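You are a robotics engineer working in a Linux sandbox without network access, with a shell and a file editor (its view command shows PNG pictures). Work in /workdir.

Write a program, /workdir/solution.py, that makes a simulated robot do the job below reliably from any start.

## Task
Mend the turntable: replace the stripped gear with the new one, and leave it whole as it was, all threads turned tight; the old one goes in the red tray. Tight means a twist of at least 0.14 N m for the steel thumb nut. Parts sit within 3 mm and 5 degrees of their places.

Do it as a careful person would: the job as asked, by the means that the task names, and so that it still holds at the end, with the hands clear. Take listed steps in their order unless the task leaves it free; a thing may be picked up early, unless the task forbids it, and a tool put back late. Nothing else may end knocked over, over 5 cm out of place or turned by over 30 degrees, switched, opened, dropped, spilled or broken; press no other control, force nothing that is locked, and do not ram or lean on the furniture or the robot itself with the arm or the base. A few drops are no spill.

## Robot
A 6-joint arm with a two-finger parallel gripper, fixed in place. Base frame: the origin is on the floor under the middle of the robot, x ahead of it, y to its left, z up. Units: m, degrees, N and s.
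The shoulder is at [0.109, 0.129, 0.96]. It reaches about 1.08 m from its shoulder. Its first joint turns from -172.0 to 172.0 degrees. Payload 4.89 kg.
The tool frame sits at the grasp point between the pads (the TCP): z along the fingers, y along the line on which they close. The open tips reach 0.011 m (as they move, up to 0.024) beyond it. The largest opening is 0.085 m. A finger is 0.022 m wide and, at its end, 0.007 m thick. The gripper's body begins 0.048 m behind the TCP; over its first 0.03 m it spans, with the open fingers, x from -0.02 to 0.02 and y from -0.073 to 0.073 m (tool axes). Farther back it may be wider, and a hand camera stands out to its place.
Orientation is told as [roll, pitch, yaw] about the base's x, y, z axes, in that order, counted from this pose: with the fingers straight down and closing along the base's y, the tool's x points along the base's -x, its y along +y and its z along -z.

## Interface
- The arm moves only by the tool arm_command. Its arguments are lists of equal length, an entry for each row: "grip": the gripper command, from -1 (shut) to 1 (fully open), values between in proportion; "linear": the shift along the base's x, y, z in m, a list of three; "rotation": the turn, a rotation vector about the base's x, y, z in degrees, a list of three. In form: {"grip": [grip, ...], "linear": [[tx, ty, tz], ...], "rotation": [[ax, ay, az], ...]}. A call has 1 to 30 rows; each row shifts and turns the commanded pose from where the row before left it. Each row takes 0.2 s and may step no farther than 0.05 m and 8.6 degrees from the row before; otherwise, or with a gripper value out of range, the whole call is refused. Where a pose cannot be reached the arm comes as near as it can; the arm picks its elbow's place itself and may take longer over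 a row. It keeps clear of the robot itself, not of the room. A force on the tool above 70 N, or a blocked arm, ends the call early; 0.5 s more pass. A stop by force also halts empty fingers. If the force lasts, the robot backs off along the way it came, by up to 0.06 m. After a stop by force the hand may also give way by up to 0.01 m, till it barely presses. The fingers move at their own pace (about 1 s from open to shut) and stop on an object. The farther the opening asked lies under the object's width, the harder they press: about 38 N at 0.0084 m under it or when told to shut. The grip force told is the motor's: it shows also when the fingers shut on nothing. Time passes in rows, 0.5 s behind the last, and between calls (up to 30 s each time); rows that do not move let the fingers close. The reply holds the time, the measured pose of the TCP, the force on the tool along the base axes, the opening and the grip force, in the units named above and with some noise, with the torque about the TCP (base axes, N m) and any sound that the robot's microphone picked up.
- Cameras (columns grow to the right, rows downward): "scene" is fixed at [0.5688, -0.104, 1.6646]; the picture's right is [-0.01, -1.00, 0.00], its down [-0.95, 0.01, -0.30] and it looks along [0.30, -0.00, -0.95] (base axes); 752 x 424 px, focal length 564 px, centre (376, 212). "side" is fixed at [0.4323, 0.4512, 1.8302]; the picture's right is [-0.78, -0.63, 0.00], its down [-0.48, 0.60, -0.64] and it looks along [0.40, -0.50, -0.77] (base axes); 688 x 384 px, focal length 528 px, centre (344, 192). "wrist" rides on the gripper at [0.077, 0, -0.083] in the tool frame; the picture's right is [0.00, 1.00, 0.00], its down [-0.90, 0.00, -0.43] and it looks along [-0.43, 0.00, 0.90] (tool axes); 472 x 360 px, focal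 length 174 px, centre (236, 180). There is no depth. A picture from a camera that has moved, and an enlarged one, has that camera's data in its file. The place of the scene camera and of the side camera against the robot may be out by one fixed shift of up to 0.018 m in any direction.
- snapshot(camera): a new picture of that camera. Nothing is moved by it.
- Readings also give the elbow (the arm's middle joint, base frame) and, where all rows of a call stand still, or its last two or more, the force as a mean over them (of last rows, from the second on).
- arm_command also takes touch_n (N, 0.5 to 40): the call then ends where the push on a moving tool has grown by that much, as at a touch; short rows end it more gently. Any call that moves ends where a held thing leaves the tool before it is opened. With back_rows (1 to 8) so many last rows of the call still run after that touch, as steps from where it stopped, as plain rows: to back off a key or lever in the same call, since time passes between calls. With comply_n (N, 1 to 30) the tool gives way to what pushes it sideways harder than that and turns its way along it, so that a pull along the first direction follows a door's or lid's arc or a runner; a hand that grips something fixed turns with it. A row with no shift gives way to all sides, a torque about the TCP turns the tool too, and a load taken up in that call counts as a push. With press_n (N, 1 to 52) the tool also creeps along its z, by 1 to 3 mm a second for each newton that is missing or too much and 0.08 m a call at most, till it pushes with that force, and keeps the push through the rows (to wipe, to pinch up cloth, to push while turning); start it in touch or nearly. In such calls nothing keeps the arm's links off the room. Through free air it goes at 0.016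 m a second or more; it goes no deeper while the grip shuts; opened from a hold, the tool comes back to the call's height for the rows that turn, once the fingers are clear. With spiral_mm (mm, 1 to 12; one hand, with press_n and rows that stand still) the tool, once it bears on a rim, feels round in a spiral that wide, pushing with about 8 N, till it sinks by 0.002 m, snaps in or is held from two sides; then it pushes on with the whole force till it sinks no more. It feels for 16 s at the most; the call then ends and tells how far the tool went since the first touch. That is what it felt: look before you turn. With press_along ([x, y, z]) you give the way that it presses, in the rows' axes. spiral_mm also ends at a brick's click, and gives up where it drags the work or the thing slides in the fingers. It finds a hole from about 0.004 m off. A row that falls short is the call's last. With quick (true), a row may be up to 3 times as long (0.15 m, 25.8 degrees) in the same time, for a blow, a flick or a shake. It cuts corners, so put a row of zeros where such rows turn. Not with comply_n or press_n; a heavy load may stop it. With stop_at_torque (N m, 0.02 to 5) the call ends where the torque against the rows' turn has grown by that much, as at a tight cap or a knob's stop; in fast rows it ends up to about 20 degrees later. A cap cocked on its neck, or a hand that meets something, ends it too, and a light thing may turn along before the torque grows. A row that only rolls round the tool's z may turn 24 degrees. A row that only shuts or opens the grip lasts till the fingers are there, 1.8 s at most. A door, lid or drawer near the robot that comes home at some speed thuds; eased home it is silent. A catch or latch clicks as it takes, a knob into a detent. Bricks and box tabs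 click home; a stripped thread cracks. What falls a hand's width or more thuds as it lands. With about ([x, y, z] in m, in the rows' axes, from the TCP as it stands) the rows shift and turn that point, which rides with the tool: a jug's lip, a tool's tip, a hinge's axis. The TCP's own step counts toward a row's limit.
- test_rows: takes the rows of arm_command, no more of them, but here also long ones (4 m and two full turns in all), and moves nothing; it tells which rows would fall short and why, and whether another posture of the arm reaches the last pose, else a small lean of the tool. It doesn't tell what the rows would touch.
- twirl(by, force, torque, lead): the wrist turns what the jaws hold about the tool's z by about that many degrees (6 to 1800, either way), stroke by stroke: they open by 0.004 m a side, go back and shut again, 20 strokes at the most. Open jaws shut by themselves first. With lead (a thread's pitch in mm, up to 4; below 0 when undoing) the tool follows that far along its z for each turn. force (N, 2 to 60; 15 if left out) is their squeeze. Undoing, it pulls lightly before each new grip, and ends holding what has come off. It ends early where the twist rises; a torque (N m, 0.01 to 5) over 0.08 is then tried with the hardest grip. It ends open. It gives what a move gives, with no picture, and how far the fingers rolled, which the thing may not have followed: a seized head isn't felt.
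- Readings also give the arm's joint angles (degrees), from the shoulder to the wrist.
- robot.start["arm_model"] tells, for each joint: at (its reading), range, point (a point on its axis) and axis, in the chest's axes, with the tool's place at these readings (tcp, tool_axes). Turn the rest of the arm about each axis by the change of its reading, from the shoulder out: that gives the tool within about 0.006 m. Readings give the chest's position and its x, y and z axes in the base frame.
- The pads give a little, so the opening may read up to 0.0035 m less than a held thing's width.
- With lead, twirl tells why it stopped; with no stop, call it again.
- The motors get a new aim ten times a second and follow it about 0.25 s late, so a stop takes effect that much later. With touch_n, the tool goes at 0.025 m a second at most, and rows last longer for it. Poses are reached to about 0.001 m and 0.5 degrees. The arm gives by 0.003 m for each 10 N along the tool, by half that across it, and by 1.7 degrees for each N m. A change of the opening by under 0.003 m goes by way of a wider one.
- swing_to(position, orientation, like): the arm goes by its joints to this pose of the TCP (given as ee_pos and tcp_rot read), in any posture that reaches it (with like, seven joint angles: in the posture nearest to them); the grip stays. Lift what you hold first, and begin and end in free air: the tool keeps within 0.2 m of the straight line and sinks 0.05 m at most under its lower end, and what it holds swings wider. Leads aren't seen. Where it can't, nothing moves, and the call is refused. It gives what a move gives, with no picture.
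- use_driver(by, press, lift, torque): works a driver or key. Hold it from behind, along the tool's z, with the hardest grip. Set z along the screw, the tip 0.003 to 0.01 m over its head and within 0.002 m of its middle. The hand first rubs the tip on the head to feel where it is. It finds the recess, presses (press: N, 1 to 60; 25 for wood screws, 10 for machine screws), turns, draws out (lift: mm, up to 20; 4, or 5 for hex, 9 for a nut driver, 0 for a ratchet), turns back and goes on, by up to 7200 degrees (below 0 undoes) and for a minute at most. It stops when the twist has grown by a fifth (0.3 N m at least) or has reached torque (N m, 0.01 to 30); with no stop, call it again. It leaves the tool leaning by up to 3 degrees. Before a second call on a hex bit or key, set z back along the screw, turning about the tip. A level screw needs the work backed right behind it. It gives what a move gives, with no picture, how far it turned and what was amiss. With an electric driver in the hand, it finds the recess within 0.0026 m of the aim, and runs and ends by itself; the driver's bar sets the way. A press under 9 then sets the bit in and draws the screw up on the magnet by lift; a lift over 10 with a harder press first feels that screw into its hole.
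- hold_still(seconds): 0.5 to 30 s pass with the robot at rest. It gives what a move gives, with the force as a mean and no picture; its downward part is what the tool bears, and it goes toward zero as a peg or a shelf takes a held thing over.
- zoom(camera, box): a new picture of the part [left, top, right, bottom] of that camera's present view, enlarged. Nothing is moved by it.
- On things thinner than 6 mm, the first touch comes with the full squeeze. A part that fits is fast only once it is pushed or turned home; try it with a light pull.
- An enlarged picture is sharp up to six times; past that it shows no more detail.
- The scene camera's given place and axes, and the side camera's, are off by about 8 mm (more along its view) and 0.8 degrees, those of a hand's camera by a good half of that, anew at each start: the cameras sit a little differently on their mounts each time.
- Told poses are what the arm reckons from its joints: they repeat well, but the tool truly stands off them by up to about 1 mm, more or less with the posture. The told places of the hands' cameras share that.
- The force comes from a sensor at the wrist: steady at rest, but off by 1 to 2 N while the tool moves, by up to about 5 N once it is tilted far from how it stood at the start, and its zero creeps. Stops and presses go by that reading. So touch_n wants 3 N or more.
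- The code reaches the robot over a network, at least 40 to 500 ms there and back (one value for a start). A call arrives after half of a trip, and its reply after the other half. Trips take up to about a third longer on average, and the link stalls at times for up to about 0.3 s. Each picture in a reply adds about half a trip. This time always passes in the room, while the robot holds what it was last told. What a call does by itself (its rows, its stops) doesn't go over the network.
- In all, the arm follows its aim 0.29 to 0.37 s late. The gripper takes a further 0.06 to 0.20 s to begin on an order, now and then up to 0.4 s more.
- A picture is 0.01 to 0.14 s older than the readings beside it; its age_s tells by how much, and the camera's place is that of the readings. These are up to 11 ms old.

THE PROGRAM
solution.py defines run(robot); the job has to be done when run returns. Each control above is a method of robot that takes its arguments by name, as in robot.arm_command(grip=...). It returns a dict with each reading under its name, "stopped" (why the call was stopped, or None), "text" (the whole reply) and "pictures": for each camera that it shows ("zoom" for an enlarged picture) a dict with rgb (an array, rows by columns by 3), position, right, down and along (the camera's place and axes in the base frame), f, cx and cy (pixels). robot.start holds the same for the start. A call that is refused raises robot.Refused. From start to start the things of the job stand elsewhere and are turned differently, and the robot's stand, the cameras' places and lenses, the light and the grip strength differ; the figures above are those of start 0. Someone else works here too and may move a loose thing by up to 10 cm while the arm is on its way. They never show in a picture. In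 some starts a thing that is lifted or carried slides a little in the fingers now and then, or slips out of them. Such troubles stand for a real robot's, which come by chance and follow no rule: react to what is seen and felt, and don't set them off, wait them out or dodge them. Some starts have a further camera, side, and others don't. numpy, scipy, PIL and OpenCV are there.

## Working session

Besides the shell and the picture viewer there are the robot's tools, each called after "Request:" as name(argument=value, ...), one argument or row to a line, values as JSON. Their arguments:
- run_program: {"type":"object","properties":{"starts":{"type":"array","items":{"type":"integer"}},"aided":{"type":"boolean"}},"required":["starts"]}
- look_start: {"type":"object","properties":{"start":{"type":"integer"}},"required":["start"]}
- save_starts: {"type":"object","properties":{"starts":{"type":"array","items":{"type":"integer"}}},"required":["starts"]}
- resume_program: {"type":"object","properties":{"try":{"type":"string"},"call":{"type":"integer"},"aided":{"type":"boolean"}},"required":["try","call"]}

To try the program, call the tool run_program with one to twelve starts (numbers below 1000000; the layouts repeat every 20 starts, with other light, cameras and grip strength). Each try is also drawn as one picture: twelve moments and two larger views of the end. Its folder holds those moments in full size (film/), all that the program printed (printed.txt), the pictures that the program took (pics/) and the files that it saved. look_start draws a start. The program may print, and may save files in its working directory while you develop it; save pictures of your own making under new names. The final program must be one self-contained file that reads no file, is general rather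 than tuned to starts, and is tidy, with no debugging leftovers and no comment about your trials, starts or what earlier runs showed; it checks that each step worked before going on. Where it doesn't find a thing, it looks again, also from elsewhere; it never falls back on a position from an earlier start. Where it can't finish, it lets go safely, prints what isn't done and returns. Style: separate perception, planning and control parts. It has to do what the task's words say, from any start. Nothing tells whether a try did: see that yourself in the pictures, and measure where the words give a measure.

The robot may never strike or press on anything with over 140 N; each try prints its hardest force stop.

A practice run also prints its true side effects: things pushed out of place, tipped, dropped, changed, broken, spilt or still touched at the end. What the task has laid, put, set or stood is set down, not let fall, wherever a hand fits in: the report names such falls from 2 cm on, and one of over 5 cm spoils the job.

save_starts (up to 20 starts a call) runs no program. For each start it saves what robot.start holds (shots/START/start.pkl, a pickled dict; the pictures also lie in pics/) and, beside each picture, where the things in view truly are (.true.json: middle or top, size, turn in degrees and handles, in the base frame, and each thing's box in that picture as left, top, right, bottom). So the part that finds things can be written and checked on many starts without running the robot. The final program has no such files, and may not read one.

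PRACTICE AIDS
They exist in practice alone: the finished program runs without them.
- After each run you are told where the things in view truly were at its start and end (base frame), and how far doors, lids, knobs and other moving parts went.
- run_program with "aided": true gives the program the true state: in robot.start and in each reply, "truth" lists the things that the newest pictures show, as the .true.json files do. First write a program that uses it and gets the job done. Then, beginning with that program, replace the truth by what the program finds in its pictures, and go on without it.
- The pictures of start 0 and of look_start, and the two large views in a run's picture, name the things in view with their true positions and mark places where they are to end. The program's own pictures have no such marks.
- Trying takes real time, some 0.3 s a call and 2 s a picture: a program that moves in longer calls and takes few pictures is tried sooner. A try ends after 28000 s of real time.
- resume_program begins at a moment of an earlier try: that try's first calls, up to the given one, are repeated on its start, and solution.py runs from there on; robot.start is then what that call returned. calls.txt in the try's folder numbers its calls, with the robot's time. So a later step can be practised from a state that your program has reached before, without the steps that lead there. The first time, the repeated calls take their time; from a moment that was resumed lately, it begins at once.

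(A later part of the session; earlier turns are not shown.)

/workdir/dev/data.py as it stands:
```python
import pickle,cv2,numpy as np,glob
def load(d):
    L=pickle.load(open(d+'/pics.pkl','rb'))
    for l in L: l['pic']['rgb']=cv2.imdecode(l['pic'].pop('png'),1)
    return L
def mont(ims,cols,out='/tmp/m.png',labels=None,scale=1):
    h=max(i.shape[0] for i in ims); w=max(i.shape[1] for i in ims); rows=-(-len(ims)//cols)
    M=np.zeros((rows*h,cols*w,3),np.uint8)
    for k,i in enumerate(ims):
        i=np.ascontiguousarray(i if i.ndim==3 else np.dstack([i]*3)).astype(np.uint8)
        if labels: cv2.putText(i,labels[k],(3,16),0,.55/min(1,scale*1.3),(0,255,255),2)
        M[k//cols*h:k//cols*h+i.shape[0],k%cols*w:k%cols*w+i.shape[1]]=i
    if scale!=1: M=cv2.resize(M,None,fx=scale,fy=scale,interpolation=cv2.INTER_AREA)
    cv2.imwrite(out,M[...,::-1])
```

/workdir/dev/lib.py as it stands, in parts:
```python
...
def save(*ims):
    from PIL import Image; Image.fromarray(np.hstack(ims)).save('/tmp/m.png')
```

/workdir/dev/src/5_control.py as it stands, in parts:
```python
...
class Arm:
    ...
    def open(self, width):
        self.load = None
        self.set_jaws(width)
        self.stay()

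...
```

```bash
cd /workdir; cat dev/src/3_perception.py
```

```text
# ---------------------------------------------------------------- perception

FAINT_CONTRAST = 0.08
DIRECTIONS = 8

# How far a fit may shift (m) along and turn (rad) about x, y and z.
ON_A_LEVEL = np.array([0.02, 0.02, 0.0, 0.0, 0.0, 0.2])
UPRIGHT = np.array([0.02, 0.02, 0.02, 0.0, 0.0, 0.2])
ANY_WAY = np.array([0.02, 0.02, 0.02, 0.2, 0.2, 0.2])
BETWEEN_PADS = np.array([0.005, 0.001, 0.02, 0.0, 0.2, 0.0])


class View:
    """A picture with its camera; 'screens' are the (shape, pose) pairs that may hide things in it."""

    def __init__(self, picture, camera=None, screens=()):
        self.rgb, self.f = picture['rgb'], picture['f']
        self.centre = np.array([picture['cx'], picture['cy']]) - 0.5
        self.camera = camera or told_camera(picture)
        self.screens = list(screens)
        self.heeded = np.ones(self.rgb.shape[:2], np.uint8)
        self._slopes, self._nearness = {}, {}

    def project(self, points):
        local = self.camera.into(points)
        return self.centre + self.f * local[..., :2] / np.maximum(local[..., 2:], 1e-3)

    def point_at(self, pixel, z):
        """What a pixel shows, if it lies at that height."""
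        ray = self.camera.axes @ np.r_[(pixel - self.centre) / self.f, 1.0]
        return self.camera.at + ray * (z - self.camera.at[2]) / min(ray[2], -0.05)

    def frames(self, pixels, border=2):
        return np.all((pixels > border) & (pixels < np.array(self.rgb.shape[1::-1]) - 1 - border), axis=-1)

    def pixel_size(self, point):
        return max(self.camera.into(point)[2], 0.02) / self.f

    def sigma(self, length, point):
        """A length at that point in pixels, in coarse steps so that results can be shared."""
        return 2 ** (round(2 * math.log2(max(length / self.pixel_size(point), 0.7))) / 2)

    def covered_by(self, screens):
        """The mask of the pixels that show any of these shapes."""
        height, width = self.rgb.shape[:2]
        pixels = np.mgrid[1.5:width:4, 1.5:height:4].T
        rays = np.dstack([(pixels - self.centre) / self.f, np.ones(pixels.shape[:2])])
        far = self.camera.out(2.0 * rays.reshape(-1, 3))
        hidden = np.any([shape.hides(pose.into(far), pose.into(self.camera.at)) for shape, pose in screens], axis=0)
        mask = cv2.dilate(hidden.reshape(pixels.shape[:2]).astype(np.uint8), np.ones((3, 3)))
        return cv2.resize(mask, (width, height), interpolation=cv2.INTER_NEAREST) > 0

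    def overlook(self, known):
        """From now on the hand, and the edges that known things account for, are no evidence of anything else."""
        self.heeded[self.covered_by(self.screens)] = 0
        for shape, pose in known:
            radius = max(2, round(1.8 * MM / self.pixel_size(pose.at)))
            for pixel in self.trace(shape, pose, known)[1]:
                cv2.circle(self.heeded, np.rint(pixel).astype(int), radius, 0, -1)
        return self

    def slopes(self, sigma):
        """The structure tensor (xx, xy, yy) of the log colours, scaled to the contrast of a step."""
        if sigma not in self._slopes:
            shades = cv2.GaussianBlur(np.log(self.rgb.astype(np.float32) + 20), (0, 0), sigma)
            shades = 2 * shades - shades.mean(axis=2, keepdims=True)
            scale = math.sqrt(2 * np.pi * (sigma ** 2 + 0.8)) / 8
            x, y = (cv2.Sobel(shades, cv2.CV_32F, dx, 1 - dx, scale=scale) for dx in (1, 0))
            self._slopes[sigma] = np.dstack([(a * b).mean(axis=2) for a, b in ((x, x), (x, y), (y, y))])
        return self._slopes[sigma]

    def nearness(self, sigma, spread):
        """For each direction and pixel: how much more like such an edge it is nearby than all around."""
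        if (sigma, spread) not in self._nearness:
            disc = cv2.getStructuringElement(cv2.MORPH_ELLIPSE, (2 * int(spread / 2) + 1,) * 2)
            maps = []
            for angle in np.arange(DIRECTIONS) * np.pi / DIRECTIONS:
                _, quality = edge_quality(self.slopes(sigma), math.cos(angle), math.sin(angle))
                near = cv2.GaussianBlur(cv2.dilate(quality * self.heeded, disc), (0, 0), spread / 2)
                maps.append(near - cv2.blur(near, (int(12 * spread),) * 2))
            self._nearness[sigma, spread] = np.array(maps)
        return self._nearness[sigma, spread]

    def trace(self, shape, pose, screens):
        """The shape's edge points that show here: their places, their pixels, and normals in the picture."""
        chosen = shape.seen_from(pose.into(self.camera.at))
        chosen = chosen[self.frames(self.project(pose.out(shape.points[chosen])))]
        for screen, place in screens:
            chosen = chosen[~screen.hides(place.into(pose.out(shape.points[chosen])), place.into(self.camera.at))]
        points = pose.out(shape.points[chosen])
        pixels = self.project(points)
        along = self.project(points + shape.steps[chosen] @ pose.axes.T) - pixels
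        long_enough = np.linalg.norm(along, axis=1) * self.pixel_size(pose.at) > 0.35 * np.linalg.norm(
            shape.steps[chosen], axis=1)
        normals = unit(along)[:, ::-1] * (1, -1)
        return points[long_enough], pixels[long_enough], normals[long_enough]

    def match(self, thing, pose, screens, reach):
        """The edges in the picture that lie across from the thing's own, within reach."""
        points, pixels, normals = self.trace(thing.shape, pose, [*self.screens, *screens])
        middle = pose.out(thing.shape.middle)
        local = self.camera.into(points)
        sizes = local[:, 2:] / self.f
        across = np.column_stack([normals, -np.sum(normals * local[:, :2], axis=1) / local[:, 2]]) @ self.camera.axes.T
        count = math.ceil(reach / self.pixel_size(middle)) + 2
        offsets = np.arange(-count, count + 1)
        line = (pixels[:, None] + offsets[:, None] * normals[:, None]).astype(np.float32)
        slopes = self.slopes(self.sigma(thing.blur, middle))
        slopes = cv2.remap(slopes, line, None, cv2.INTER_LINEAR) if len(line) else np.zeros((0, len(offsets), 3))
        strength, quality = edge_quality(slopes, normals[:, :1], normals[:, 1:])
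        before, here, after = strength[:, :-2], strength[:, 1:-1], strength[:, 2:]
        peak = (here > before) & (here >= after)
        fine = np.where(peak, (after - before) / np.maximum(4 * here - 2 * before - 2 * after, 1e-12), 0.0)
        column, row = np.rint(pixels).astype(int).T
        return Matches(np.hstack([across, np.cross(points - middle, across)]),
                       (offsets[1:-1] + fine) * sizes, quality[:, 1:-1] * peak, sizes, self.heeded[row, column] > 0)


def told_camera(picture):
    return Pose(picture['position'], np.column_stack([picture[key] for key in ('right', 'down', 'along')]))


def edge_quality(slopes, x, y):
    """The contrast across the normal (x, y), and from 0 to 1 how surely an edge with that normal is there."""
    xx, xy, yy = slopes[..., 0], slopes[..., 1], slopes[..., 2]
    across = np.maximum(x * x * xx + 2 * x * y * xy + y * y * yy, 0)
    total = xx + yy + 1e-9
    return np.sqrt(across), (across / total) ** 3 * across / (across + FAINT_CONTRAST ** 2)


@dataclass
class Matches:
    """For each edge point: how it moves with the pose, and the offsets and qualities of edges near it."""
    rates: np.ndarray
    offsets: np.ndarray
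    qualities: np.ndarray
    pixel_sizes: np.ndarray
    heeded: np.ndarray

    def likeness(self, step, spread):
        spread = np.maximum(spread, 0.6 * self.pixel_sizes)
        miss = self.offsets - (self.rates @ step)[:, None]
        return self.qualities * np.exp(-0.5 * (miss / spread) ** 2)


@dataclass
class Sighting:
    pose: Pose
    share: float    # of the edges that should show, how many do
    count: int      # how many edge points should show, in a view

    @property
    def evidence(self):
        return (self.share - 0.25) * math.sqrt(self.count)


def best_of(sightings):
    return max(sightings, key=lambda sighting: sighting.evidence)


def distinct(thing, sightings):
    """The first of the sightings at each place."""
    middles = [sighting.pose.out(thing.shape.middle) for sighting in sightings]
    return [sighting for index, sighting in enumerate(sightings)
            if all(apart(middles[index], earlier) > 20 * MM for earlier in middles[:index])]


def surroundings(thing, pose, margin):
    """Points that span the thing and a margin round it."""
    return np.vstack([pose.out(thing.shape.corners) + shift for shift in grid(margin, margin)])


def judge(thing, pose, views, screens=()):
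    """How well the pictures bear out that the thing is at this pose."""
    matches = [view.match(thing, pose, screens, 2 * MM) for view in views]
    likeness = np.concatenate([match.likeness(np.zeros(6), 0.7 * MM).max(axis=1)[match.heeded] for match in matches])
    return Sighting(pose, likeness.sum() / (len(likeness) + 1), len(likeness) // len(views))


def fit(thing, pose, views, screens=(), slack=ANY_WAY, reach=4 * MM):
    """Draws the pose on to the edges within reach."""
    stiffness = np.diag(1 / np.maximum(slack, 1e-7) ** 2)
    if not thing.period:
        stiffness[3:, 3:] += 1e6 * np.outer(pose.axes[:, 2], pose.axes[:, 2])
    for spread in np.geomspace(reach / 2, 0.5 * MM, 5):
        matches = [view.match(thing, pose, screens, 3 * spread) for view in views]
        step = np.zeros(6)
        for _ in range(5):
            left, right = stiffness * (8 * spread) ** 2, np.zeros(6)
            for match in matches:
                pull = match.likeness(step, spread) * match.qualities
                pull /= pull.sum(axis=1, keepdims=True) + 0.15
                left = left + (match.rates.T * pull.sum(axis=1)) @ match.rates
                right = right + match.rates.T @ np.sum(pull * match.offsets, axis=1)
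            step = np.linalg.solve(left, right)
        middle = pose.out(thing.shape.middle) + step[:3]
        axes = Rotation.from_rotvec(step[3:]).as_matrix() @ pose.axes
        pose = Pose(middle - axes @ thing.shape.middle, axes)
    return judge(thing, pose, views, screens)


def grid(half_side, step, rises=(0.0,)):
    ticks = step * np.arange(-round(half_side / step), round(half_side / step) + 1)
    return np.array(list(itertools.product(ticks, ticks, rises)))


def slide(thing, guess, shifts, views, step):
    """Tries the guessed pose with each of the shifts: the best score, and its pose."""
    middle = guess.out(thing.shape.middle)
    score, weight = np.zeros(len(shifts)), 0
    for view in views:
        points, _, normals = view.trace(thing.shape, guess, ())
        every = max(1, round(len(points) / 60))
        points, normals = points[::every], normals[::every]
        maps = view.nearness(view.sigma(thing.blur, middle), view.sigma(step, middle))
        way = np.rint(np.arctan2(normals[:, 1], normals[:, 0]) / np.pi * DIRECTIONS).astype(int) % DIRECTIONS
        x, y, z = (view.camera.into(points).T.astype(np.float32)[:, None]
                   + (shifts @ view.camera.axes).T.astype(np.float32)[..., None])
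        column, row = ((view.f * side / np.maximum(z, MM) + float(centre) + 0.5).clip(0, size - 1).astype(np.int32)
                       for side, centre, size in zip((x, y), view.centre, maps.shape[:0:-1]))
        score += every * maps[way, row, column].sum(axis=1)
        weight += every * len(points)
    return score.max() / math.sqrt(weight + 20), guess.shifted(shifts[score.argmax()])


def attitudes(thing, tilts, step):
    """The ways that the thing can be turned with these tilts, about a step apart at its rim."""
    angle = math.degrees(1.5 * step / thing.shape.radius)
    for tilt in tilts:
        slope = math.sin(math.radians(tilt))
        if tilt % 180 == 0:
            leans, span, count = [turn('y', tilt)], thing.period, thing.period / angle
        elif thing.long:
            leans = [turn(axis, way * tilt) for axis in ('xy' if slope < 0.5 else 'x') for way in (1, -1)]
            span, count = thing.period, thing.period / angle
        else:
            leans = [turn('y', tilt) @ turn('z', spin) for spin in {0, thing.period / 2}]
            span, count = 360, 360 / angle * slope
        for yaw, lean in itertools.product(np.linspace(0, span, max(1, round(count)), endpoint=False), leans):
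            yield turn('z', yaw) @ lean


def search(thing, views, patches, tilts=(0,), screens=(), slack=ANY_WAY, step=3 * MM, tries=16):
    """The likeliest sightings of a thing, best first.

    Each patch is (middle on the bench, half its side, the heights over it at which the thing may rest).
    """
    proposals = []
    for middle, half_side, rises in patches:
        shifts = grid(half_side, step, rises)
        for axes in attitudes(thing, tilts, step):
            origin = Pose(np.zeros(3), axes)
            guess = Pose(middle - at_height(origin.out(thing.shape.middle), thing.shape.lowest(origin)), axes)
            proposals.append(slide(thing, guess, shifts, views, step))
    chosen, axis = [], 0 if thing.long else 2
    for _, pose in sorted(proposals, key=lambda proposal: -proposal[0]):
        near = [other for other in chosen
                if np.linalg.norm(other.out(thing.shape.middle) - pose.out(thing.shape.middle)) < 4 * step]
        alike = [other for other in near if other.axes[:, axis] @ pose.axes[:, axis] > 0.5]
        if len(near) < 8 and len(alike) < 3:
            chosen.append(pose)
        if len(chosen) == tries:
            break
    sightings = [fit(thing, pose, views, screens, slack, 3 * step) for pose in chosen]
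    return sorted(sightings, key=lambda sighting: -sighting.evidence)


def look_up(thing, pose, view, screens):
    """The best sighting of a thing near a pose, at that pose's height."""
    _, nearby = slide(thing, pose, grid(18 * MM, 2 * MM), [view], 2 * MM)
    return best_of(fit(thing, guess, [view], screens, ON_A_LEVEL) for guess in (pose, nearby))


def right_way_round(nut, pose, views, screens):
    """A nut's edges fit nearly as well with its ends swapped; only the collar under it tells which is true."""
    def collar_shows(option):
        sighting = judge(NUT_COLLAR, option, views, [*screens, (nut.shape, option)])
        return (sighting.share - 0.16) * sighting.count

    return max((pose, pose @ Pose(UP * sum(nut.band), turn('x', 180))), key=collar_shows)


def check_grip(part, grip, view):
    """A held part's pose in the tool frame: 'grip' itself unless it has slid; None if it does not show there."""
    _, lower = slide(part, grip, np.outer(np.arange(-4, 25, 1.5) * MM, UP), [view], 1.5 * MM)
    sighting = best_of(fit(part, guess, [view], slack=BETWEEN_PADS) for guess in (grip, lower))
    if sighting.share < 0.7 * part.least_share:
        return None
    before, after = grip.out(part.shape.corners), sighting.pose.out(part.shape.corners)
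    across_view = np.linalg.norm(np.cross(after - before, unit(before - view.camera.at)), axis=1)
    return sighting.pose if across_view.mean() > 1.8 * MM else grip


def red_spots(view):
    """The middles, in pixels, of the red blobs in a picture."""
    red, green, blue = np.log(cv2.GaussianBlur(view.rgb.astype(np.float32), (0, 0), 1.0) + 10).transpose(2, 0, 1)
    redness = red - green - np.abs(green - blue)
    _, _, stats, middles = cv2.connectedComponentsWithStats((redness > 0.35).astype(np.uint8))
    return middles[1:][stats[1:, cv2.CC_STAT_AREA] >= 8]


def spot_turntable(view):
    """Sightings of the whole turntable in one picture, best first; each red blob is tried as the motor's cap."""
    cap, proposals = MOTOR.seat.out(UP * MOTOR.shape.size[2]), []
    for pixel in red_spots(view):
        spot = view.point_at(pixel, BENCH_HEIGHT + cap[2])
        deeper = view.point_at(pixel, BENCH_HEIGHT + cap[2] - 1.0) - spot
        shifts = np.vstack([grid(12 * MM, 3 * MM) + depth * deeper for depth in np.linspace(-0.06, 0.06, 5)])
        guesses = [Pose.upright(spot - turn('z', yaw) @ cap, yaw) for yaw in range(0, 360, 5)]
        proposals.append(max((slide(TURNTABLE_OUTLINE, guess, shifts, [view], 3 * MM) for guess in guesses),
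                             key=lambda proposal: proposal[0]))
    best = sorted(proposals, key=lambda proposal: -proposal[0])[:5]
    return sorted((fit(TURNTABLE_OUTLINE, pose, [view], slack=ON_A_LEVEL, reach=6 * MM) for _, pose in best),
                  key=lambda sighting: -sighting.evidence)


def solve_mount(shots, mount, cap, known_height=None):
    """How the camera sits on the hand, from pictures of the motor's cap taken from all round.

    Each shot is (picture, tool pose). Gives the mount, the cap's middle and the remaining error.
    """
    def mount_of(values):
        return mount @ Pose(values[:3], Rotation.from_rotvec(values[3:6]).as_matrix())

    def errors(values, seen):
        views = [View(picture, tool @ mount_of(values)) for picture, tool, _ in seen]
        misses = [(view.project(values[6:]) - pixel) * view.pixel_size(cap) for view, (*_, pixel) in zip(views, seen)]
        height = 0.0 if known_height is None else values[8] - known_height
        return np.r_[np.ravel(misses) / (0.1 * MM), values[:3] / (5 * MM), values[3:6] / 0.008, height / (0.1 * MM)]

    values = np.r_[np.zeros(6), cap]
    for half_side in (22 * MM, 4 * MM):
        seen = []
        for picture, tool in shots:
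            view = View(picture, tool @ mount_of(values))
            _, guess = slide(MOTOR_CAP, Pose(values[6:]), grid(half_side, MM, (-8 * MM, 0, 8 * MM)), [view], MM)
            sighting = fit(MOTOR_CAP, guess, [view], slack=UPRIGHT, reach=2 * MM)
            if sighting.share > 0.5:
                seen.append((picture, tool, view.project(sighting.pose.at)))
        if len(seen) < 5:
            return mount, cap, math.inf
        values = least_squares(errors, values, args=(seen,), x_scale=MM, loss='soft_l1', f_scale=2).x
    return mount_of(values), values[6:], np.abs(errors(values, seen)[:-7]).max() * 0.1 * MM


def bare_bench(view, base):
    """The mask of the pixels that have the colour of the bench round the base."""
    shades = np.log(cv2.GaussianBlur(view.rgb.astype(np.float32), (0, 0), 1.0) + 10)
    colour = np.dstack([shades[..., 0] - shades[..., 1], shades[..., 1] - shades[..., 2], shades[..., 1]])
    ring = view.project(base.out(Shape(Prism(box(290, 170), 0, 1), spacing=10).points))
    column, row = np.rint(ring[view.frames(ring)]).astype(int).T
    hand_shows = view.covered_by(view.screens)
    usual = np.median(colour[row, column][~hand_shows[row, column]], axis=0)
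    return (np.linalg.norm((colour - usual) / (0.11, 0.15, 0.7), axis=2) < 1) & ~hand_shows
```

```bash
cd /workdir; cat dev/t_study.py dev/lib.py dev/show.py; for s in 103 107; do echo == $s; grep -v '^      #' runs/021_start$s/log.txt | awk '/DROP/{buf=""; n=0} {if(n<16){buf=buf "\n" $0}; n++} END{print buf}' | cut -c1-200; done
```

```text
# offline: re-runs every recorded close study / scan; prints best sighting vs truth
exec(open('/workdir/dev/lib.py').read())
import re
TRUE={th.name:n for th,n in NAME.values()}
def recorded(runs,kind):
    for run in runs:
        P=pics(run)
        for m in re.finditer(r'search\[(\d+)\] (.*?) \d+s',open(f'/workdir/runs/{run}/log.txt').read()):
            i=int(m[1])
            if kind in P[i]['by'] and kind in P[i-2]['by']: yield run,i,THINGS[m[2]]
def setting(run,i,th):
    P=pics(run); b=bench_at(run,i); views=[view_at(run,k) for k in (i-2,i-1,i)]
    c=[t for k in (i,i-1,i-2) for t in P[k]['truth'] if t['name']==TRUE[th.name] and 'centre' in t]
    if th in NUTS:
        o=b.pose_of(NUTS[1-NUTS.index(th)]); c=[t for t in c if o is None or apart(t['centre'],o.at)>.012]
    def mid(z): return np.array([v.point_at(np.array(v.rgb.shape[1::-1])/2,z) for v in views])
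    z=min(np.arange(0,.1,.005)+b.z,key=lambda z:mid(z).std(0).sum()); centre=mid(z).mean(0)
    if th.long or th is BASE: centre=np.mean([P[k]['tool'][0] for k in (i-2,i-1,i)],0)
    return b,views,centre,(c[0] if c else None)
def right(th,s,t):
    if t is None: return False
    m=s.pose.out(th.shape.middle); d=abs(s.pose.tilt-t['tilt'])
    if th.two_sided or th in NUTS or th is PLATE: d=min(d,abs(180-s.pose.tilt-t['tilt']))
    return np.linalg.norm(m-t['centre'])<.006 and d<12
RUNS=[os.path.basename(d) for d in sorted(glob.glob('/workdir/runs/0*')) if os.path.basename(d)>'019' and os.path.exists(d+'/unknown.npz')]
import sys,glob,pickle,time; sys.path.insert(0,'/workdir/dev')
from data import mont
import data,os
def load(d):
    L=data.load(d); sh=pickle.load(open('/tmp/shifts.pkl','rb')).get(d,0) if os.path.exists('/tmp/shifts.pkl') else 0
    for l in L: l['z0']=L[-1].get('z0',.74); l['shift']=sh
    return L
for _f in sorted(glob.glob('/workdir/dev/src/*.py')): exec(compile(open(_f).read(),_f,'exec'))
np.set_printoptions(precision=2,suppress=True,linewidth=190)
NAME={'deck':(DECK,'turntable deck'),'disc':(DISC,'blue index disc'),'motor':(MOTOR,'turntable motor'),'nutA':(NUTS[0],'steel thumb nut'),'nutB':(NUTS[1],'steel thumb nut'),
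 'plate':(PLATE,'aluminium bearing plate'),'brass':(BRASS_GEAR,'brass step gear'),'black':(BLACK_GEAR,'black step gear'),'old':(OLD_GEAR,'stripped gear'),'new':(NEW_GEAR,'new gear'),
 'base':(BASE,'turntable base'),'rest':(REST,'wooden motor rest'),'tray':(TRAY,'red tray')}
def tool_of(l):
    c=told_camera(l['pic']); return Pose(l['pos'],c.axes@CAMERA_MOUNT.axes.T)
def tpose(l,t): return Pose.upright(np.r_[t['centre'][:2],t['foot_top_z'][0]-.74+l['z0']]+l.get('shift',0),t['yaw']+180)
def truth(l,key,near=None):
    th,n=NAME[key]; c=[t for t in l['truth'] if t['name']==n and 'centre' in t]
    if not c: return None,None
    if near is None: near=l['centre'] if l['centre'] is not None else l['pos']
    t=min(c,key=lambda t:apart(t['centre'],near))
    return tpose(l,t),t
def view_of(l,mount): 
    T=tool_of(l); return View(l['pic'],T@mount,[(hand(l['w']),T)])
def draw(view,items,scale=2,screens=()):
    im=cv2.resize(view.rgb,None,fx=scale,fy=scale,interpolation=cv2.INTER_CUBIC)
    for shape,pose,col in items:
        _,px,n=view.trace(shape,pose,[*view.screens,*screens])
        for p,m in zip((px+.5)*scale-.5,n):
            t=np.array([-m[1],m[0]])*2.5; cv2.line(im,tuple(np.rint((p-t)*8).astype(int)),tuple(np.rint((p+t)*8).astype(int)),col,1,cv2.LINE_AA,3)
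    return im
def cal(L,z=.821):
    C=[l for l in L if l['tag']=='calib']; mount=CAMERA_MOUNT
    X=np.r_[C[0]['centre'][:2],z]; q=np.r_[np.zeros(6),X]
    def M(q): return CAMERA_MOUNT@Pose(q[:3],Rotation.from_rotvec(q[3:6]).as_matrix())
    for half in (.012,.002):
        obs=[]
        for l in C:
            v=view_of(l,mount); g=slide(MOTOR_CAP,Pose(q[6:]),grid(half,.001),[v],.001)[1]; s=fit(MOTOR_CAP,g,[v],slack=ON_A_LEVEL,reach=.002)
            obs.append((l,v.project(s.pose.at),v.pixel_size(s.pose.at),s.share))
        def res(q): return np.concatenate([(view_of(l,M(q)).project(q[6:])-uv)*sc*1e4 for l,uv,sc,_ in obs]+[q[:3]/.005,q[3:6]/.008,[(q[8]-z)/.0001]])
        r=least_squares(res,q,x_scale=1e-3,loss='soft_l1',f_scale=2); q=r.x; mount=M(q)
    return mount,q,np.sqrt(np.mean(r.fun[:-7]**2))/10,[o[3] for o in obs]
def mount_of(d):
    m=pickle.load(open('/tmp/mounts.pkl','rb'))[d]; return Pose(m[0],m[1])
BYNAME={n:th for th,n in NAME.values()}
def others(l,t):
    out=[]
    for o in l['truth']:
        if o is not t and 'centre' in o and o['name'] in BYNAME and o.get('tilt',0)<6:
            out.append((BYNAME[o['name']].shape,tpose(l,o)))
    return out
def cases(keys,tags,dirs):
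    for d in dirs:
        L=load(d); m=mount_of(d)
        for l in L:
            w=l['tag'].split(); key=w[-1]; tag=' '.join(w[:-1])
            if w[0]=='seated' and 'base' in keys: key='base'; tag='seated'
            if key in keys and tag in tags:
                P,t=truth(l,key)
                if t is None or t['tilt']>1: continue
                yield d,l,key,view_of(l,m),P,t,others(l,t)
D13=sorted(glob.glob('runs/013_*')); D14=sorted(glob.glob('runs/014_*'))
THINGS={t.name:t for t in [*TAKING_APART,NEW_GEAR,BASE,REST,TRAY]}
_PICS={}
def pics(run):
    if run not in _PICS: _PICS[run]=pickle.load(open(f'/workdir/runs/{run}/pics.pkl','rb'))
    return _PICS[run]
def bench_at(run,i):
    l=pics(run)[i]; b=Bench(Pose(*l['poses']['turntable'])); b.z=l['z']; b.poses={THINGS[k]:Pose(*v) for k,v in l['poses'].items()}; b.mounted=[THINGS[k] for k in l['mounted']]
    u=np.load(f'/workdir/runs/{run}/unknown.npz'); b.unknown=u['unknown']; b.corner=u['corner']
    for k,v in l.get('reserved',{}).items(): b.reserved[THINGS[k]]=Pose(*v)
    return b
def view_at(run,i):
    l=pics(run)[i]; p=dict(l['pic']); p['rgb']=cv2.imdecode(p['png'],1); T=Pose(*l['tool']); S=[(hand(l['w']),T)]
    if l['load']: S.append((THINGS[l['load'][0]].shape,T@Pose(*l['load'][1:])))
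    return View(p,T@Pose(*l['mount']),S)
REACH=Reach(pickle.load(open(sorted(glob.glob('/workdir/shots/*/start.pkl'))[0],'rb')))
def map_image(b,extra=(),half=330):
    rel=b.relief(b.solids(),0); im=np.full(rel.shape+(3,),40,np.uint8); im[b.unknown>0]=(120,60,60); im[b.unknown>.02]=(190,70,70); im[rel>0]=(90,140,220)
    for P,col in extra:
        for c in b.cells(P): cv2.circle(im,c.tolist(),1,col,-1)
    return im[550-half:550+half,550-half:550+half].transpose(1,0,2)[::-1,::-1]
def save(*ims):
    from PIL import Image; Image.fromarray(np.hstack(ims)).save('/tmp/m.png')
# dev/show.py run idx...  -> /tmp/m.png
import sys,pickle,cv2,numpy as np
P=pickle.load(open(f'/workdir/runs/{sys.argv[1]}/pics.pkl','rb')); ims=[]
for i in sys.argv[2:]:
    im=cv2.imdecode(P[int(i)]['pic']['png'],1); im=cv2.resize(im,(472,360),interpolation=cv2.INTER_CUBIC); cv2.putText(im,i,(4,20),0,.7,(255,255,0),2); ims.append(im)
while len(ims)%4 and len(ims)>4: ims.append(ims[0]*0)
from PIL import Image
Image.fromarray(np.vstack([np.hstack(ims[k:k+4]) for k in range(0,len(ims),4)])).save('/tmp/m.png')
== 103

  DROP stripped gear [-110.1   24.6   74.4] # 512
  SETBACK it slipped out of the fingers 1127.0 # 514
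  search[144] stripped gear 2s 
      [ 740.2 -120.3  735. ] tilt 3 yaw -0 share 0.40 n 11 | true-est [ -0.8 -67.5   6.1] yaw 0.0 tilt 80/3 
      [ 728.6 -174.1  767.9] tilt 110 yaw -232 share 0.26 n 79 | true-est [ 29.  -37.   13.2] yaw -0.0 tilt 80/110
  search[147] stripped gear 18s 
      [ 849.2 -202.2  737.5] tilt 4 yaw -51 share 0.65 n 7 | true-est [-110.7   14.5    3.6] yaw 0.0 tilt 80/4 
      [ 846.4 -199.1  748.6] tilt 112 yaw -43 share 0.48 n 8 | true-est [-126.7   29.3   33.5] yaw -0.0 tilt 80/112 
      [741.3  39.7 764. ] tilt 114 yaw -98 share 0.46 n 6 | true-est [   2.5 -201.5   19. ] yaw 0.0 tilt 80/114
  search[150] stripped gear 2s 
      [760.8   5.2 735.6] tilt 14 yaw -180 share 0.13 n 50 | true-est [ -13.6 -194.7    6.3] yaw 0.0 tilt 80/14 
      [718.2 -38.3 762.4] tilt 117 yaw 58 share 0.07 n 34 | true-est [   7.6 -173.4   22.2] yaw 0.0 tilt 80/117 
      [758.7  55.  758.8] tilt 111 yaw -109 share 0.06 n 41 | true-est [  -9.1 -217.7   22.9] yaw -0.0 tilt 80/111
  search[153] stripped gear 2s 
      [ 849.4 -202.3  739.6] tilt 0 yaw -77 share 0.65 n 11 | true-est [-109.4   13.3    1.4] yaw 0.0 tilt 80/0
  search[156] stripped gear 9s 
== 107

  DROP new gear [ -8.9 -18.9  62.6] # 287
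  SETBACK it slipped out of the fingers 637.6 # 289
  search[64] new gear 2s 
      [853.1   7.7 768.8] tilt 41 yaw -1 share 0.28 n 114 | true-est [ 7.3  0.  -1.5] yaw 0.0 tilt 52/41
  search[67] new gear 19s 
      [935.4 168.1 757.7] tilt 28 yaw -56 share 0.34 n 13 | true-est [ -63.  -149.2    5.8] yaw -0.0 tilt 52/28 
      [853.2   6.8 769.3] tilt 41 yaw 0 share 0.26 n 115 | true-est [ 7.1  0.  -1.9] yaw -0.0 tilt 52/41 
      [1037.   -70.9  820.8] tilt 112 yaw -201 share 0.28 n 6 | true-est [-131.1   68.2  -19.4] yaw -0.0 tilt 52/112
  search[70] new gear 2s 
      [942.8 170.6 737. ] tilt 23 yaw 76 share 0.08 n 67 | true-est [ -67.8 -174.2   25.4] yaw -0.0 tilt 52/23
  search[73] new gear 1s 
      [853.1   6.9 768.2] tilt 41 yaw 8 share 0.28 n 117 | true-est [ 7.2  0.3 -0.8] yaw -0.0 tilt 52/41
  search[76] new gear 1s 
      [1019.2  -37.4  766.5] tilt 113 yaw -178 share 0.25 n 43 | true-est [-111.6   45.2   35.2] yaw 0.0 tilt 52/113 
      [1028.   -46.8  755.5] tilt 30 yaw -11 share 0.22 n 100 | true-est [-163.1   54.7    8.6] yaw 0.0 tilt 52/30 
      [1031.2  -70.7  763.8] tilt 31 yaw -85 share 0.14 n 97 | true-est [-151.4   92.9    0.3] yaw 0.0 tilt 52/31
```

```bash
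cd /workdir; python dev/show.py 021_start103 142 143 144 145; cp /tmp/m.png /tmp/m1.png; python dev/show.py 021_start107 62 63 64 73; python -c "
from PIL import Image
a=Image.open('/tmp/m1.png');b=Image.open('/tmp/m.png');c=Image.new('RGB',(a.width,a.height*2));c.paste(a,(0,0));c.paste(b,(0,a.height));c.save('/tmp/m.png')"; cat dev/src/2_models.py
```

```text
# ---------------------------------------------------------------- models
# Outlines are in mm. A thing's origin lies under its middle; the base's x points to the deck's end.

def rounds(*tiers):
    """Discs on one axis, each given as (diameter, low, high)."""
    return [Prism(circle(diameter), low, high) for diameter, low, high in tiers]


def corners(x, y):
    return itertools.product((-x, x), (-y, y))


@dataclass(frozen=True, eq=False)
class Thing:
    name: str
    shape: Shape
    period: float = 0.0         # the turn about its z after which it looks the same; 0 if it is round
    blur: float = 0.6 * MM      # detail finer than this (teeth, knurls) is not in the shape
    tilts: tuple = (0,)         # how it may lie after a fall
    two_sided: bool = False     # the same either way up

    @property
    def long(self):
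        return self.shape.size[0] > 2 * self.shape.size[1]

    @property
    def least_share(self):
        """How many of its edges have to show for it to count as seen; teeth make edges ragged."""
        return 0.33 if self.blur >= TEETH else 0.42


@dataclass(frozen=True, eq=False)
class Part(Thing):
    seat: Pose = None           # its place on the base
    entry: float = 0.0          # how far over the seat it is clear of pins and sockets
    width: float = 0.0          # across the band where it is gripped
    band: tuple = (0.0, 0.0)    # the heights over its foot between which it is gripped
    lying: float = 90.0         # its tilt when it lies on its side

    @property
    def tip_span(self):
        """The opening with which the finger tips press on it to drag it."""
        return (40 if self.long else 2) * MM

    def on_edge(self, pose):
        """Whether a long part leans so far on one side that it is gripped by the other, across its thickness."""
        return self.long and abs(pose.axes[2, 1]) > 0.5

    def hold(self, pose):
        """How it is gripped at this pose: frames whose y is the closing line, the width, and the band on their z."""
        if not self.on_edge(pose):
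            return [pose], self.width, self.band
        length, breadth, thickness = self.shape.size
        upward = turn('x', -math.copysign(90, pose.axes[2, 1]))
        frames = [pose @ Pose((share * length, 0, thickness / 2), upward) for share in (0, -0.3, 0.3)]
        return frames, thickness, (breadth / 2 - 13 * MM, breadth / 2)


def make_part(name, prisms, along, level, entry, width, band, **more):
    return Part(name, Shape(*prisms), seat=Pose(np.array([along, 0, level]) * MM), entry=entry * MM,
                width=width * MM, band=(band[0] * MM, band[1] * MM), **more)


SHAFT, STUD, BLACK_PIN, BRASS_PIN, SOCKET = 37.4, 92.5, 3.4, -25.6, -49.6
TEETH = 1.0 * MM
THREAD_LENGTH, THREAD_PITCH = 6 * MM, 1 * MM

DECK = make_part('deck', [Prism(box(136, 30, corner=3), 0, 10.5), mark(circle(8.2), 0, 10),
                          mark(box(134, 16.6), None, 11.5), *[mark(box(135, 1.4, 0, y), None, 14) for y in (-5, 5)]],
                 SHAFT, 64, entry=11, width=30, band=(0, 11), period=180,
                 tilts=(0, 14, 28, 60, 90, 120, 160, 180))
DISC = make_part('index disc', rounds((49, 0, 8)) + [mark(circle(8.1), 0, 8)],
                 SHAFT, 56, entry=19, width=49, band=(0, 8), blur=TEETH, tilts=(0, 18, 90), two_sided=True)
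MOTOR = make_part('motor', rounds((11, 0, 8), (23.5, 27, 50)) + [
    Prism(box(16, 16), 11, 19), Prism(box(28, 28, corner=3.5), 19, 27), mark(circle(6), None, 50)],
    SOCKET, 31, entry=20, width=24, band=(28, 50), period=90, lying=95, tilts=(0, 35, 75, 95, 115, 180))
NUT_COLLAR = Thing('collar', Shape(*rounds((14, 0, 2)), spacing=1.5), blur=0.4 * MM)
NUTS = [make_part(name, rounds((14, 0, 2), (22, 2, 11)) + [mark(circle(6.3), 0, 11)],
                  along, 50, entry=12, width=22, band=(2, 11), blur=0.8 * MM, tilts=(0, 25, 55, 90, 125, 155, 180))
        for name, along in (('thumb nut at the deck', STUD), ('thumb nut at the motor', -STUD))]
PLATE = make_part('bearing plate', [Prism(box(211, 56, corner=5), 0, 8)] + [mark(outline, 0, 8) for outline in (
    circle(6.5, STUD + 0.5), circle(6.5, 0.5 - STUD), circle(5.5, BLACK_PIN + 0.5), circle(5.5, BRASS_PIN + 0.5),
    circle(12.5, SHAFT + 0.5), box(16.5, 16.5, SOCKET + 0.5), box(35, 12, -10.5, 16), box(35, 12, -10.5, -16),
    box(16, 34, 67))],
    -0.5, 42, entry=33, width=56, band=(0, 8), period=360, tilts=(0, 12, 24, 40, 55, 75), two_sided=True)
BRASS_GEAR = make_part('brass gear', rounds((15, 0, 10), (36.3, 10, 18), (11, 18, 19)) + [mark(circle(5), 0, 19)],
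                       BRASS_PIN, 21, entry=28, width=35, band=(10, 18), blur=TEETH, tilts=(0, 20, 40, 90, 160, 180))
BLACK_GEAR = make_part('black gear', rounds((15, 0, 9.5), (45, 9.5, 17), (12, 17, 28)) + [mark(circle(5), 0, 28)],
                       BLACK_PIN, 12, entry=37, width=43, band=(9, 17), blur=TEETH, tilts=(0, 18, 33, 90, 145, 180))
OLD_GEAR, NEW_GEAR = (
    make_part(name, rounds((54, 0, 8), (12, 8, 43), (8, 43, 60)),
              SHAFT, 12, entry=22, width=12, band=(15, 44), blur=TEETH, lying=113, tilts=(0, 14, 28, 113))
    for name in ('stripped gear', 'new gear'))

TAKING_APART = [DECK, DISC, MOTOR, *NUTS, PLATE, BRASS_GEAR, BLACK_GEAR, OLD_GEAR]
BUILDING_UP = [NEW_GEAR, BLACK_GEAR, BRASS_GEAR, PLATE, *NUTS, MOTOR, DISC, DECK]

BASE = Thing('turntable', Shape(
    Prism(box(226, 90, corner=5), 0, 9.7),
    *[mark(circle(6, x, y), None, 10.3) for x, y in corners(104.4, 36.1)],
    *[Prism(circle(diameter, x), low, high) for x, diameter, low, high in (
        (STUD, 13.3, 9, 42), (-STUD, 13.3, 9, 42), (STUD, 5.2, 42, 60), (-STUD, 5.2, 42, 60),
        (BLACK_PIN, 4, 9, 48), (BRASS_PIN, 4, 9, 48), (BRASS_PIN, 9, 9, 21), (SHAFT, 4, 9, 32))]), period=180)
REST = Thing('motor rest', Shape(Prism(box(48, 48, corner=3.5), 0, 21), mark(circle(21.8), None, 21)), period=90)
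TRAY = Thing('red tray', Shape(
    Prism(box(103, 103, corner=6), 0, 4),
    *[Prism(box(*size, x, y), 4, 29.5) for size, x, y in (
        ((3, 100), 53.5, 0), ((3, 100), -53.5, 0), ((100, 3), 0, 53.5), ((100, 3), 0, -53.5))], spacing=5), period=90)
BENCH_HEIGHT = 0.75         # of a usual table; the first look starts from it, and a touch measures it
MOTOR_IN_REST, TRAY_FLOOR = 2 * MM, 4 * MM
MOTOR_CAP = Thing('motor cap', Shape(*rounds((23.5, -4, 0)), mark(circle(6), None, 0), spacing=1))

TURNTABLE_OUTLINE = Thing('turntable', Shape(
    BASE.shape.prisms[0],
    *[part.shape.prisms[index].moved(*part.seat.at[[0, 2]] / MM)
      for part, index in ((PLATE, 0), (DECK, 0), (DISC, 0), (MOTOR, 1), (NUTS[1], 0))], spacing=6), period=360)


@functools.lru_cache(maxsize=None)
def assembly(parts):
    """The base with these parts on their seats, as one thing."""
    prisms = [prism.moved(*part.seat.at[[0, 2]] / MM) for part in parts for prism in part.shape.prisms]
    return Thing('turntable', Shape(*BASE.shape.prisms, *prisms), period=360)


def turned_like(thing, pose, former):
    """The same pose of a symmetric thing, named so that it is as upright and as like its former one as can be."""
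    if thing.two_sided and pose.tilt > 90:
        pose = pose @ Pose(UP * thing.shape.size[2], turn('x', 180))
    spun = [pose @ Pose.upright(np.zeros(3), spin) for spin in np.arange(0, 360, thing.period or 2)]
    return min(spun, key=lambda option: angle_of(option.axes @ former.axes.T))


FINGERS_DOWN = np.diag([-1.0, 1.0, -1.0])
FULL_OPENING = 85 * MM
PAD_HALF = 11 * MM
CAMERA_MOUNT = Pose((0.077, 0, -0.083), turn('y', -25.5) @ turn('z', 90))


def tip_reach(width):
    """How far the finger tips reach beyond the TCP at this opening."""
    return math.sqrt(0.0575 ** 2 - (width / 2 - 0.0055) ** 2) - 0.0326


def hand(width):
    """The gripper with its camera, in the tool frame."""
    return _hand(round(width / MM))


@functools.lru_cache(maxsize=None)
def _hand(width):
    half, tip = width / 2, tip_reach(width * MM) / MM
    links = ((22, half, half + 7.5, tip - 38, tip), (20, half + 7, half + 15, tip - 50, tip - 14),
             (38, half + 4, half + 30, -60, tip - 38))
    fingers = [Prism(box(wide, outer - inner, 0, side * (inner + outer) / 2), low, high)
               for side in (-1, 1) for wide, inner, outer, low, high in links]
    return Shape(*fingers, Prism(box(40, 146), -78, -60), Prism(box(40, 60), -78, -48),
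                 Prism(circle(84), -200, -78), spacing=7)


CAMERA_BODY = CAMERA_MOUNT.out(Shape(Prism(box(50, 50), -30, 4), spacing=10).points)

UPPER_ARM_AND_FOREARM, WRIST_ASIDE, WRIST_LINK, WRIST_TO_TCP, WRIST_RADIUS = 0.817, 0.134, 0.1, 0.242, 0.06
```

View /tmp/m.png

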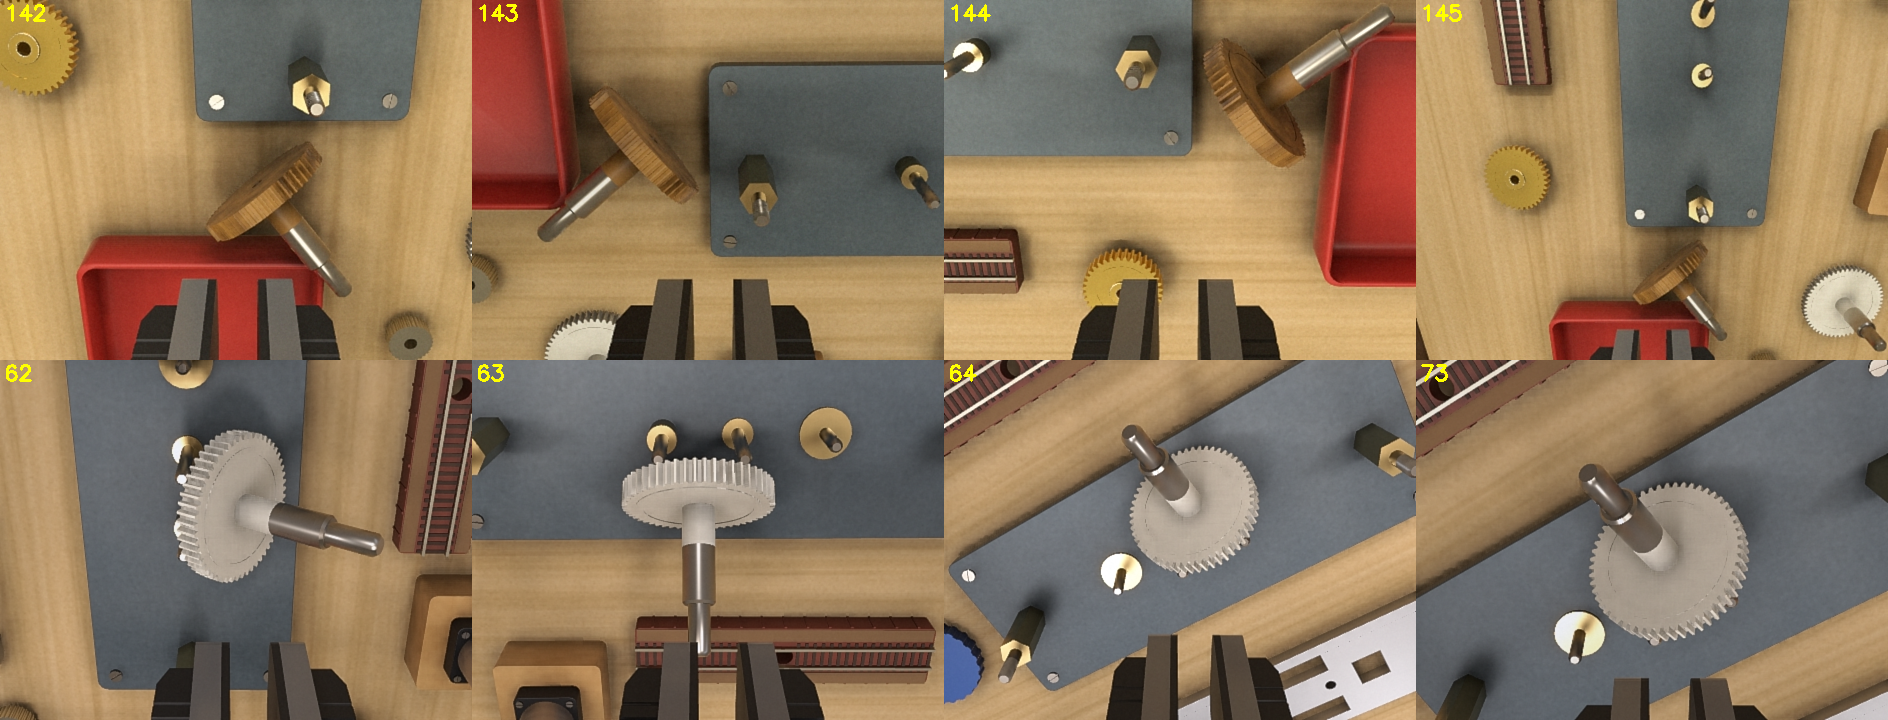

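```bash
cd /workdir; for s in 104; do echo == $s; grep -v '^      #' runs/021_start$s/log.txt | grep -v '^      \[' | grep -n -E "DROP|SETBACK|drag|==|pick|set_down" | sed -e 's/  */ /g' | cut -c1-170 | head -120; done
```

```text
== 104
1:== surveying the bench 0 # None
6: set_down -5.6
9:== taking off the deck 80.7 # 33
10: pick deck [739.5 -42.3 829.3] yaw -90 lean 0 -> [839.5 -39.6 765.3] yaw -90 lean 0
14: set_down 0.1
17:== taking off the index disc 107.2 # 50
18: pick index disc [740. -42.4 818.9] yaw -90 lean 0 -> [739.9 80.2 762.9] yaw -90 lean 0
22: set_down -0.1
25:== taking off the motor 132.7 # 66
26: pick motor [ 740. -129.9 824.7] yaw -30 lean 0 -> [ 865. -159.4 795.7] yaw -30 lean 0
31: set_down 0.1
34:== taking off the thumb nut at the deck 158.0 # 84
35: pick thumb nut at the deck [739.7 12.4 817.9] yaw -90 lean 0 -> [739.6 139.9 767.9] yaw -90 lean 0
39: set_down 0.1
42:== taking off the thumb nut at the motor 263.4 # 136
43: pick thumb nut at the motor [ 740.3 -172.7 817.9] yaw -90 lean 0 -> [ 650.4 -220.3 767.9] yaw -90 lean 0
47: set_down -0.1
50:== taking off the bearing plate 369.9 # 187
51: pick bearing plate [739.9 -80.6 803.5] yaw -90 lean 0 -> [619.9 -80.2 761.5] yaw -90 lean 0
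55: set_down 0.4
58:== taking off the brass gear 396.0 # 203
59: pick brass gear [ 740. -105.4 795.8] yaw -90 lean 0 -> [649.8 70.1 774.8] yaw -90 lean 0
62: DROP brass gear [148.6 89.9 33.6] # 211
63: SETBACK it slipped out of the fingers 414.9 # 213
69:== taking off the black gear 443.9 # 227
70: pick black gear [739.8 -76.6 784.8] yaw -90 lean 0 -> [839.7 70.1 772.8] yaw -90 lean 0
74: set_down 0.0
77:== taking off the stripped gear 472.2 # 243
78: pick stripped gear [739.6 -42.4 793.1] yaw -90 lean 0 -> [ 693.4 -305.2 785.1] yaw -90 lean 0
81: DROP stripped gear [-27.4 11.3 64.7] # 251
82: SETBACK it slipped out of the fingers 490.2 # 253
90: pick stripped gear [ 637.5 -154.9 774.3] yaw 30 lean 45 -> [598.2 75.9 776.9] yaw -60 lean 60
93: set_down 0.1
98: pick stripped gear [589.8 90.4 781.1] yaw -165 lean 0 -> [ 693.4 -305.2 785.1] yaw -75 lean 0
102: SETBACK the red tray is not where it was 639.6 # 312
104: set_down -0.4
113: pick stripped gear [ 820.2 -306.9 782. ] yaw -90 lean 5 -> [ 721.5 -387.6 786. ] yaw -90 lean 5
118: set_down 0.0
121:== fitting the new gear 744.9 # 366
122: pick new gear [ 839.5 -238.2 781.1] yaw -90 lean 0 -> [739.9 -42.1 793.1] yaw 0 lean 0
131:== fitting the black gear 774.3 # 386
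132: pick black gear [840. 69.5 772.8] yaw -90 lean 0 -> [739.9 -76.5 784.8] yaw -90 lean 0
141:== fitting the brass gear 809.1 # 408
142: pick brass gear [650.6 69.1 774.8] yaw -90 lean 0 -> [ 739.9 -105.2 795.8] yaw -90 lean 0
145: DROP brass gear [20.6 23.3 75.5] # 417
146: SETBACK it slipped out of the fingers 829.6 # 419
153: pick brass gear [668.1 -58.6 766.6] yaw -6 lean 0 -> [659.8 130. 765.8] yaw -90 lean 0
157: set_down 0.7
160: pick brass gear [664.9 137.3 767. ] yaw -126 lean 43 -> [659.8 112.8 767.1] yaw -90 lean 45
163: set_down -0.6
167: pick brass gear [664.6 155.2 765.5] yaw -90 lean 45 -> [659.8 121.1 775.7] yaw -90 lean 45
169: SETBACK it slipped out of the fingers 1015.3 # 492
173: pick brass gear [663.7 114.2 774.8] yaw -90 lean 0 -> [ 740.2 -105.4 795.8] yaw -96 lean 0
176: SETBACK it slipped out of the fingers 1054.4 # 511
183: pick brass gear [671.7 93.7 774.8] yaw -90 lean 0 -> [ 739.9 -105.7 795.8] yaw -94 lean 0
192:== fitting the bearing plate 1149.7 # 556
193: pick bearing plate [619.8 -80.7 761.5] yaw -90 lean 0 -> [739.9 -80.1 803.5] yaw -90 lean 0
202:== fitting the thumb nut at the deck 1180.8 # 577
203: pick thumb nut at the deck [739.4 139.5 767.9] yaw -90 lean 0 -> [740.2 12.9 823.9] yaw -90 lean 0
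206: DROP thumb nut at the deck [194.1 0. 34. ] # 586
207: SETBACK it slipped out of the fingers 1200.3 # 588
211: pick thumb nut at the deck [739.4 120.4 768.8] yaw -87 lean 23 -> [739.9 140.4 767.9] yaw -87 lean 0
215: set_down 0.7
219: pick thumb nut at the deck [739.1 140.6 767.9] yaw -90 lean 0 -> [740.2 12.9 823.9] yaw -90 lean 0
229:== fitting the thumb nut at the motor 1391.2 # 677
230: pick thumb nut at the motor [ 650.9 -220.3 767.9] yaw -90 lean 0 -> [ 740.7 -172.5 823.9] yaw -90 lean 0
233: DROP thumb nut at the motor [-136.9 84.5 42.5] # 686
234: SETBACK it slipped out of the fingers 1410.3 # 688
238: pick thumb nut at the motor [ 654.3 -216.5 767.9] yaw -90 lean 0 -> [ 740.2 -171.9 823.9] yaw -90 lean 0
248:== fitting the motor 1562.5 # 754
249: pick motor [ 864.9 -160.2 795.7] yaw -30 lean 0 -> [ 740.9 -129.6 824.7] yaw -29 lean 0
258:== fitting the index disc 1589.5 # 774
259: pick index disc [740.4 77.9 762.9] yaw -90 lean 0 -> [740.6 -42.4 818.9] yaw -89 lean 0
268:== fitting the deck 1620.5 # 794
269: pick deck [839.8 -40.1 765.3] yaw -90 lean 0 -> [740.8 -42.5 829.3] yaw -90 lean 0
272: DROP deck [ 38.9 -35.5 95.3] # 803
273: SETBACK it slipped out of the fingers 1639.3 # 805
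279: pick deck [885.2 -40.2 765.3] yaw -96 lean 0 -> [740.8 -42.5 829.3] yaw -90 lean 0
281: SETBACK the fingers met something on the way to it 1745.5 # 831
285: pick deck [885. -40.1 765.3] yaw 84 lean 0 -> [740.8 -42.5 829.3] yaw 90 lean 0
287: SETBACK the fingers met something on the way to it 1784.4 # 845
291: pick deck [884.5 -45.6 767.7] yaw -96 lean 25 -> [850.8 -44.8 767.7] yaw -90 lean 25
293: SETBACK the fingers met something on the way to it 1823.2 # 859
297: pick deck [884.3 -45.8 767.7] yaw 84 lean 25 -> [850.8 -44.8 767.7] yaw 90 lean 25
299: SETBACK the fingers met something on the way to it 1864.0 # 873
303: pick deck [885.5 -34.5 767.7] yaw -96 lean 25 -> [850.7 -33.7 767.7] yaw -90 lean 25
305: SETBACK the fingers met something on the way to it 1903.2 # 887
309: pick deck [885.6 -34.8 767.7] yaw 84 lean 25 -> [850.7 -33.7 767.7] yaw 90 lean 25
311: SETBACK the fingers met something on the way to it 1943.4 # 901
316: set_down 0.6
317: drag [ 6.6 -24.1 -0. ]
321: pick deck [892.9 -60. 765.3] yaw -95 lean 0 -> [740.8 -42.5 829.3] yaw -90 lean 0
323: SETBACK the fingers met something on the way to it 2023.6 # 932
327: pick deck [892.6 -60.1 765.3] yaw 85 lean 0 -> [740.8 -42.5 829.3] yaw 90 lean 0
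329: SETBACK the fingers met something on the way to it 2062.4 # 946
330:== end 2069.7 273.5185404
```

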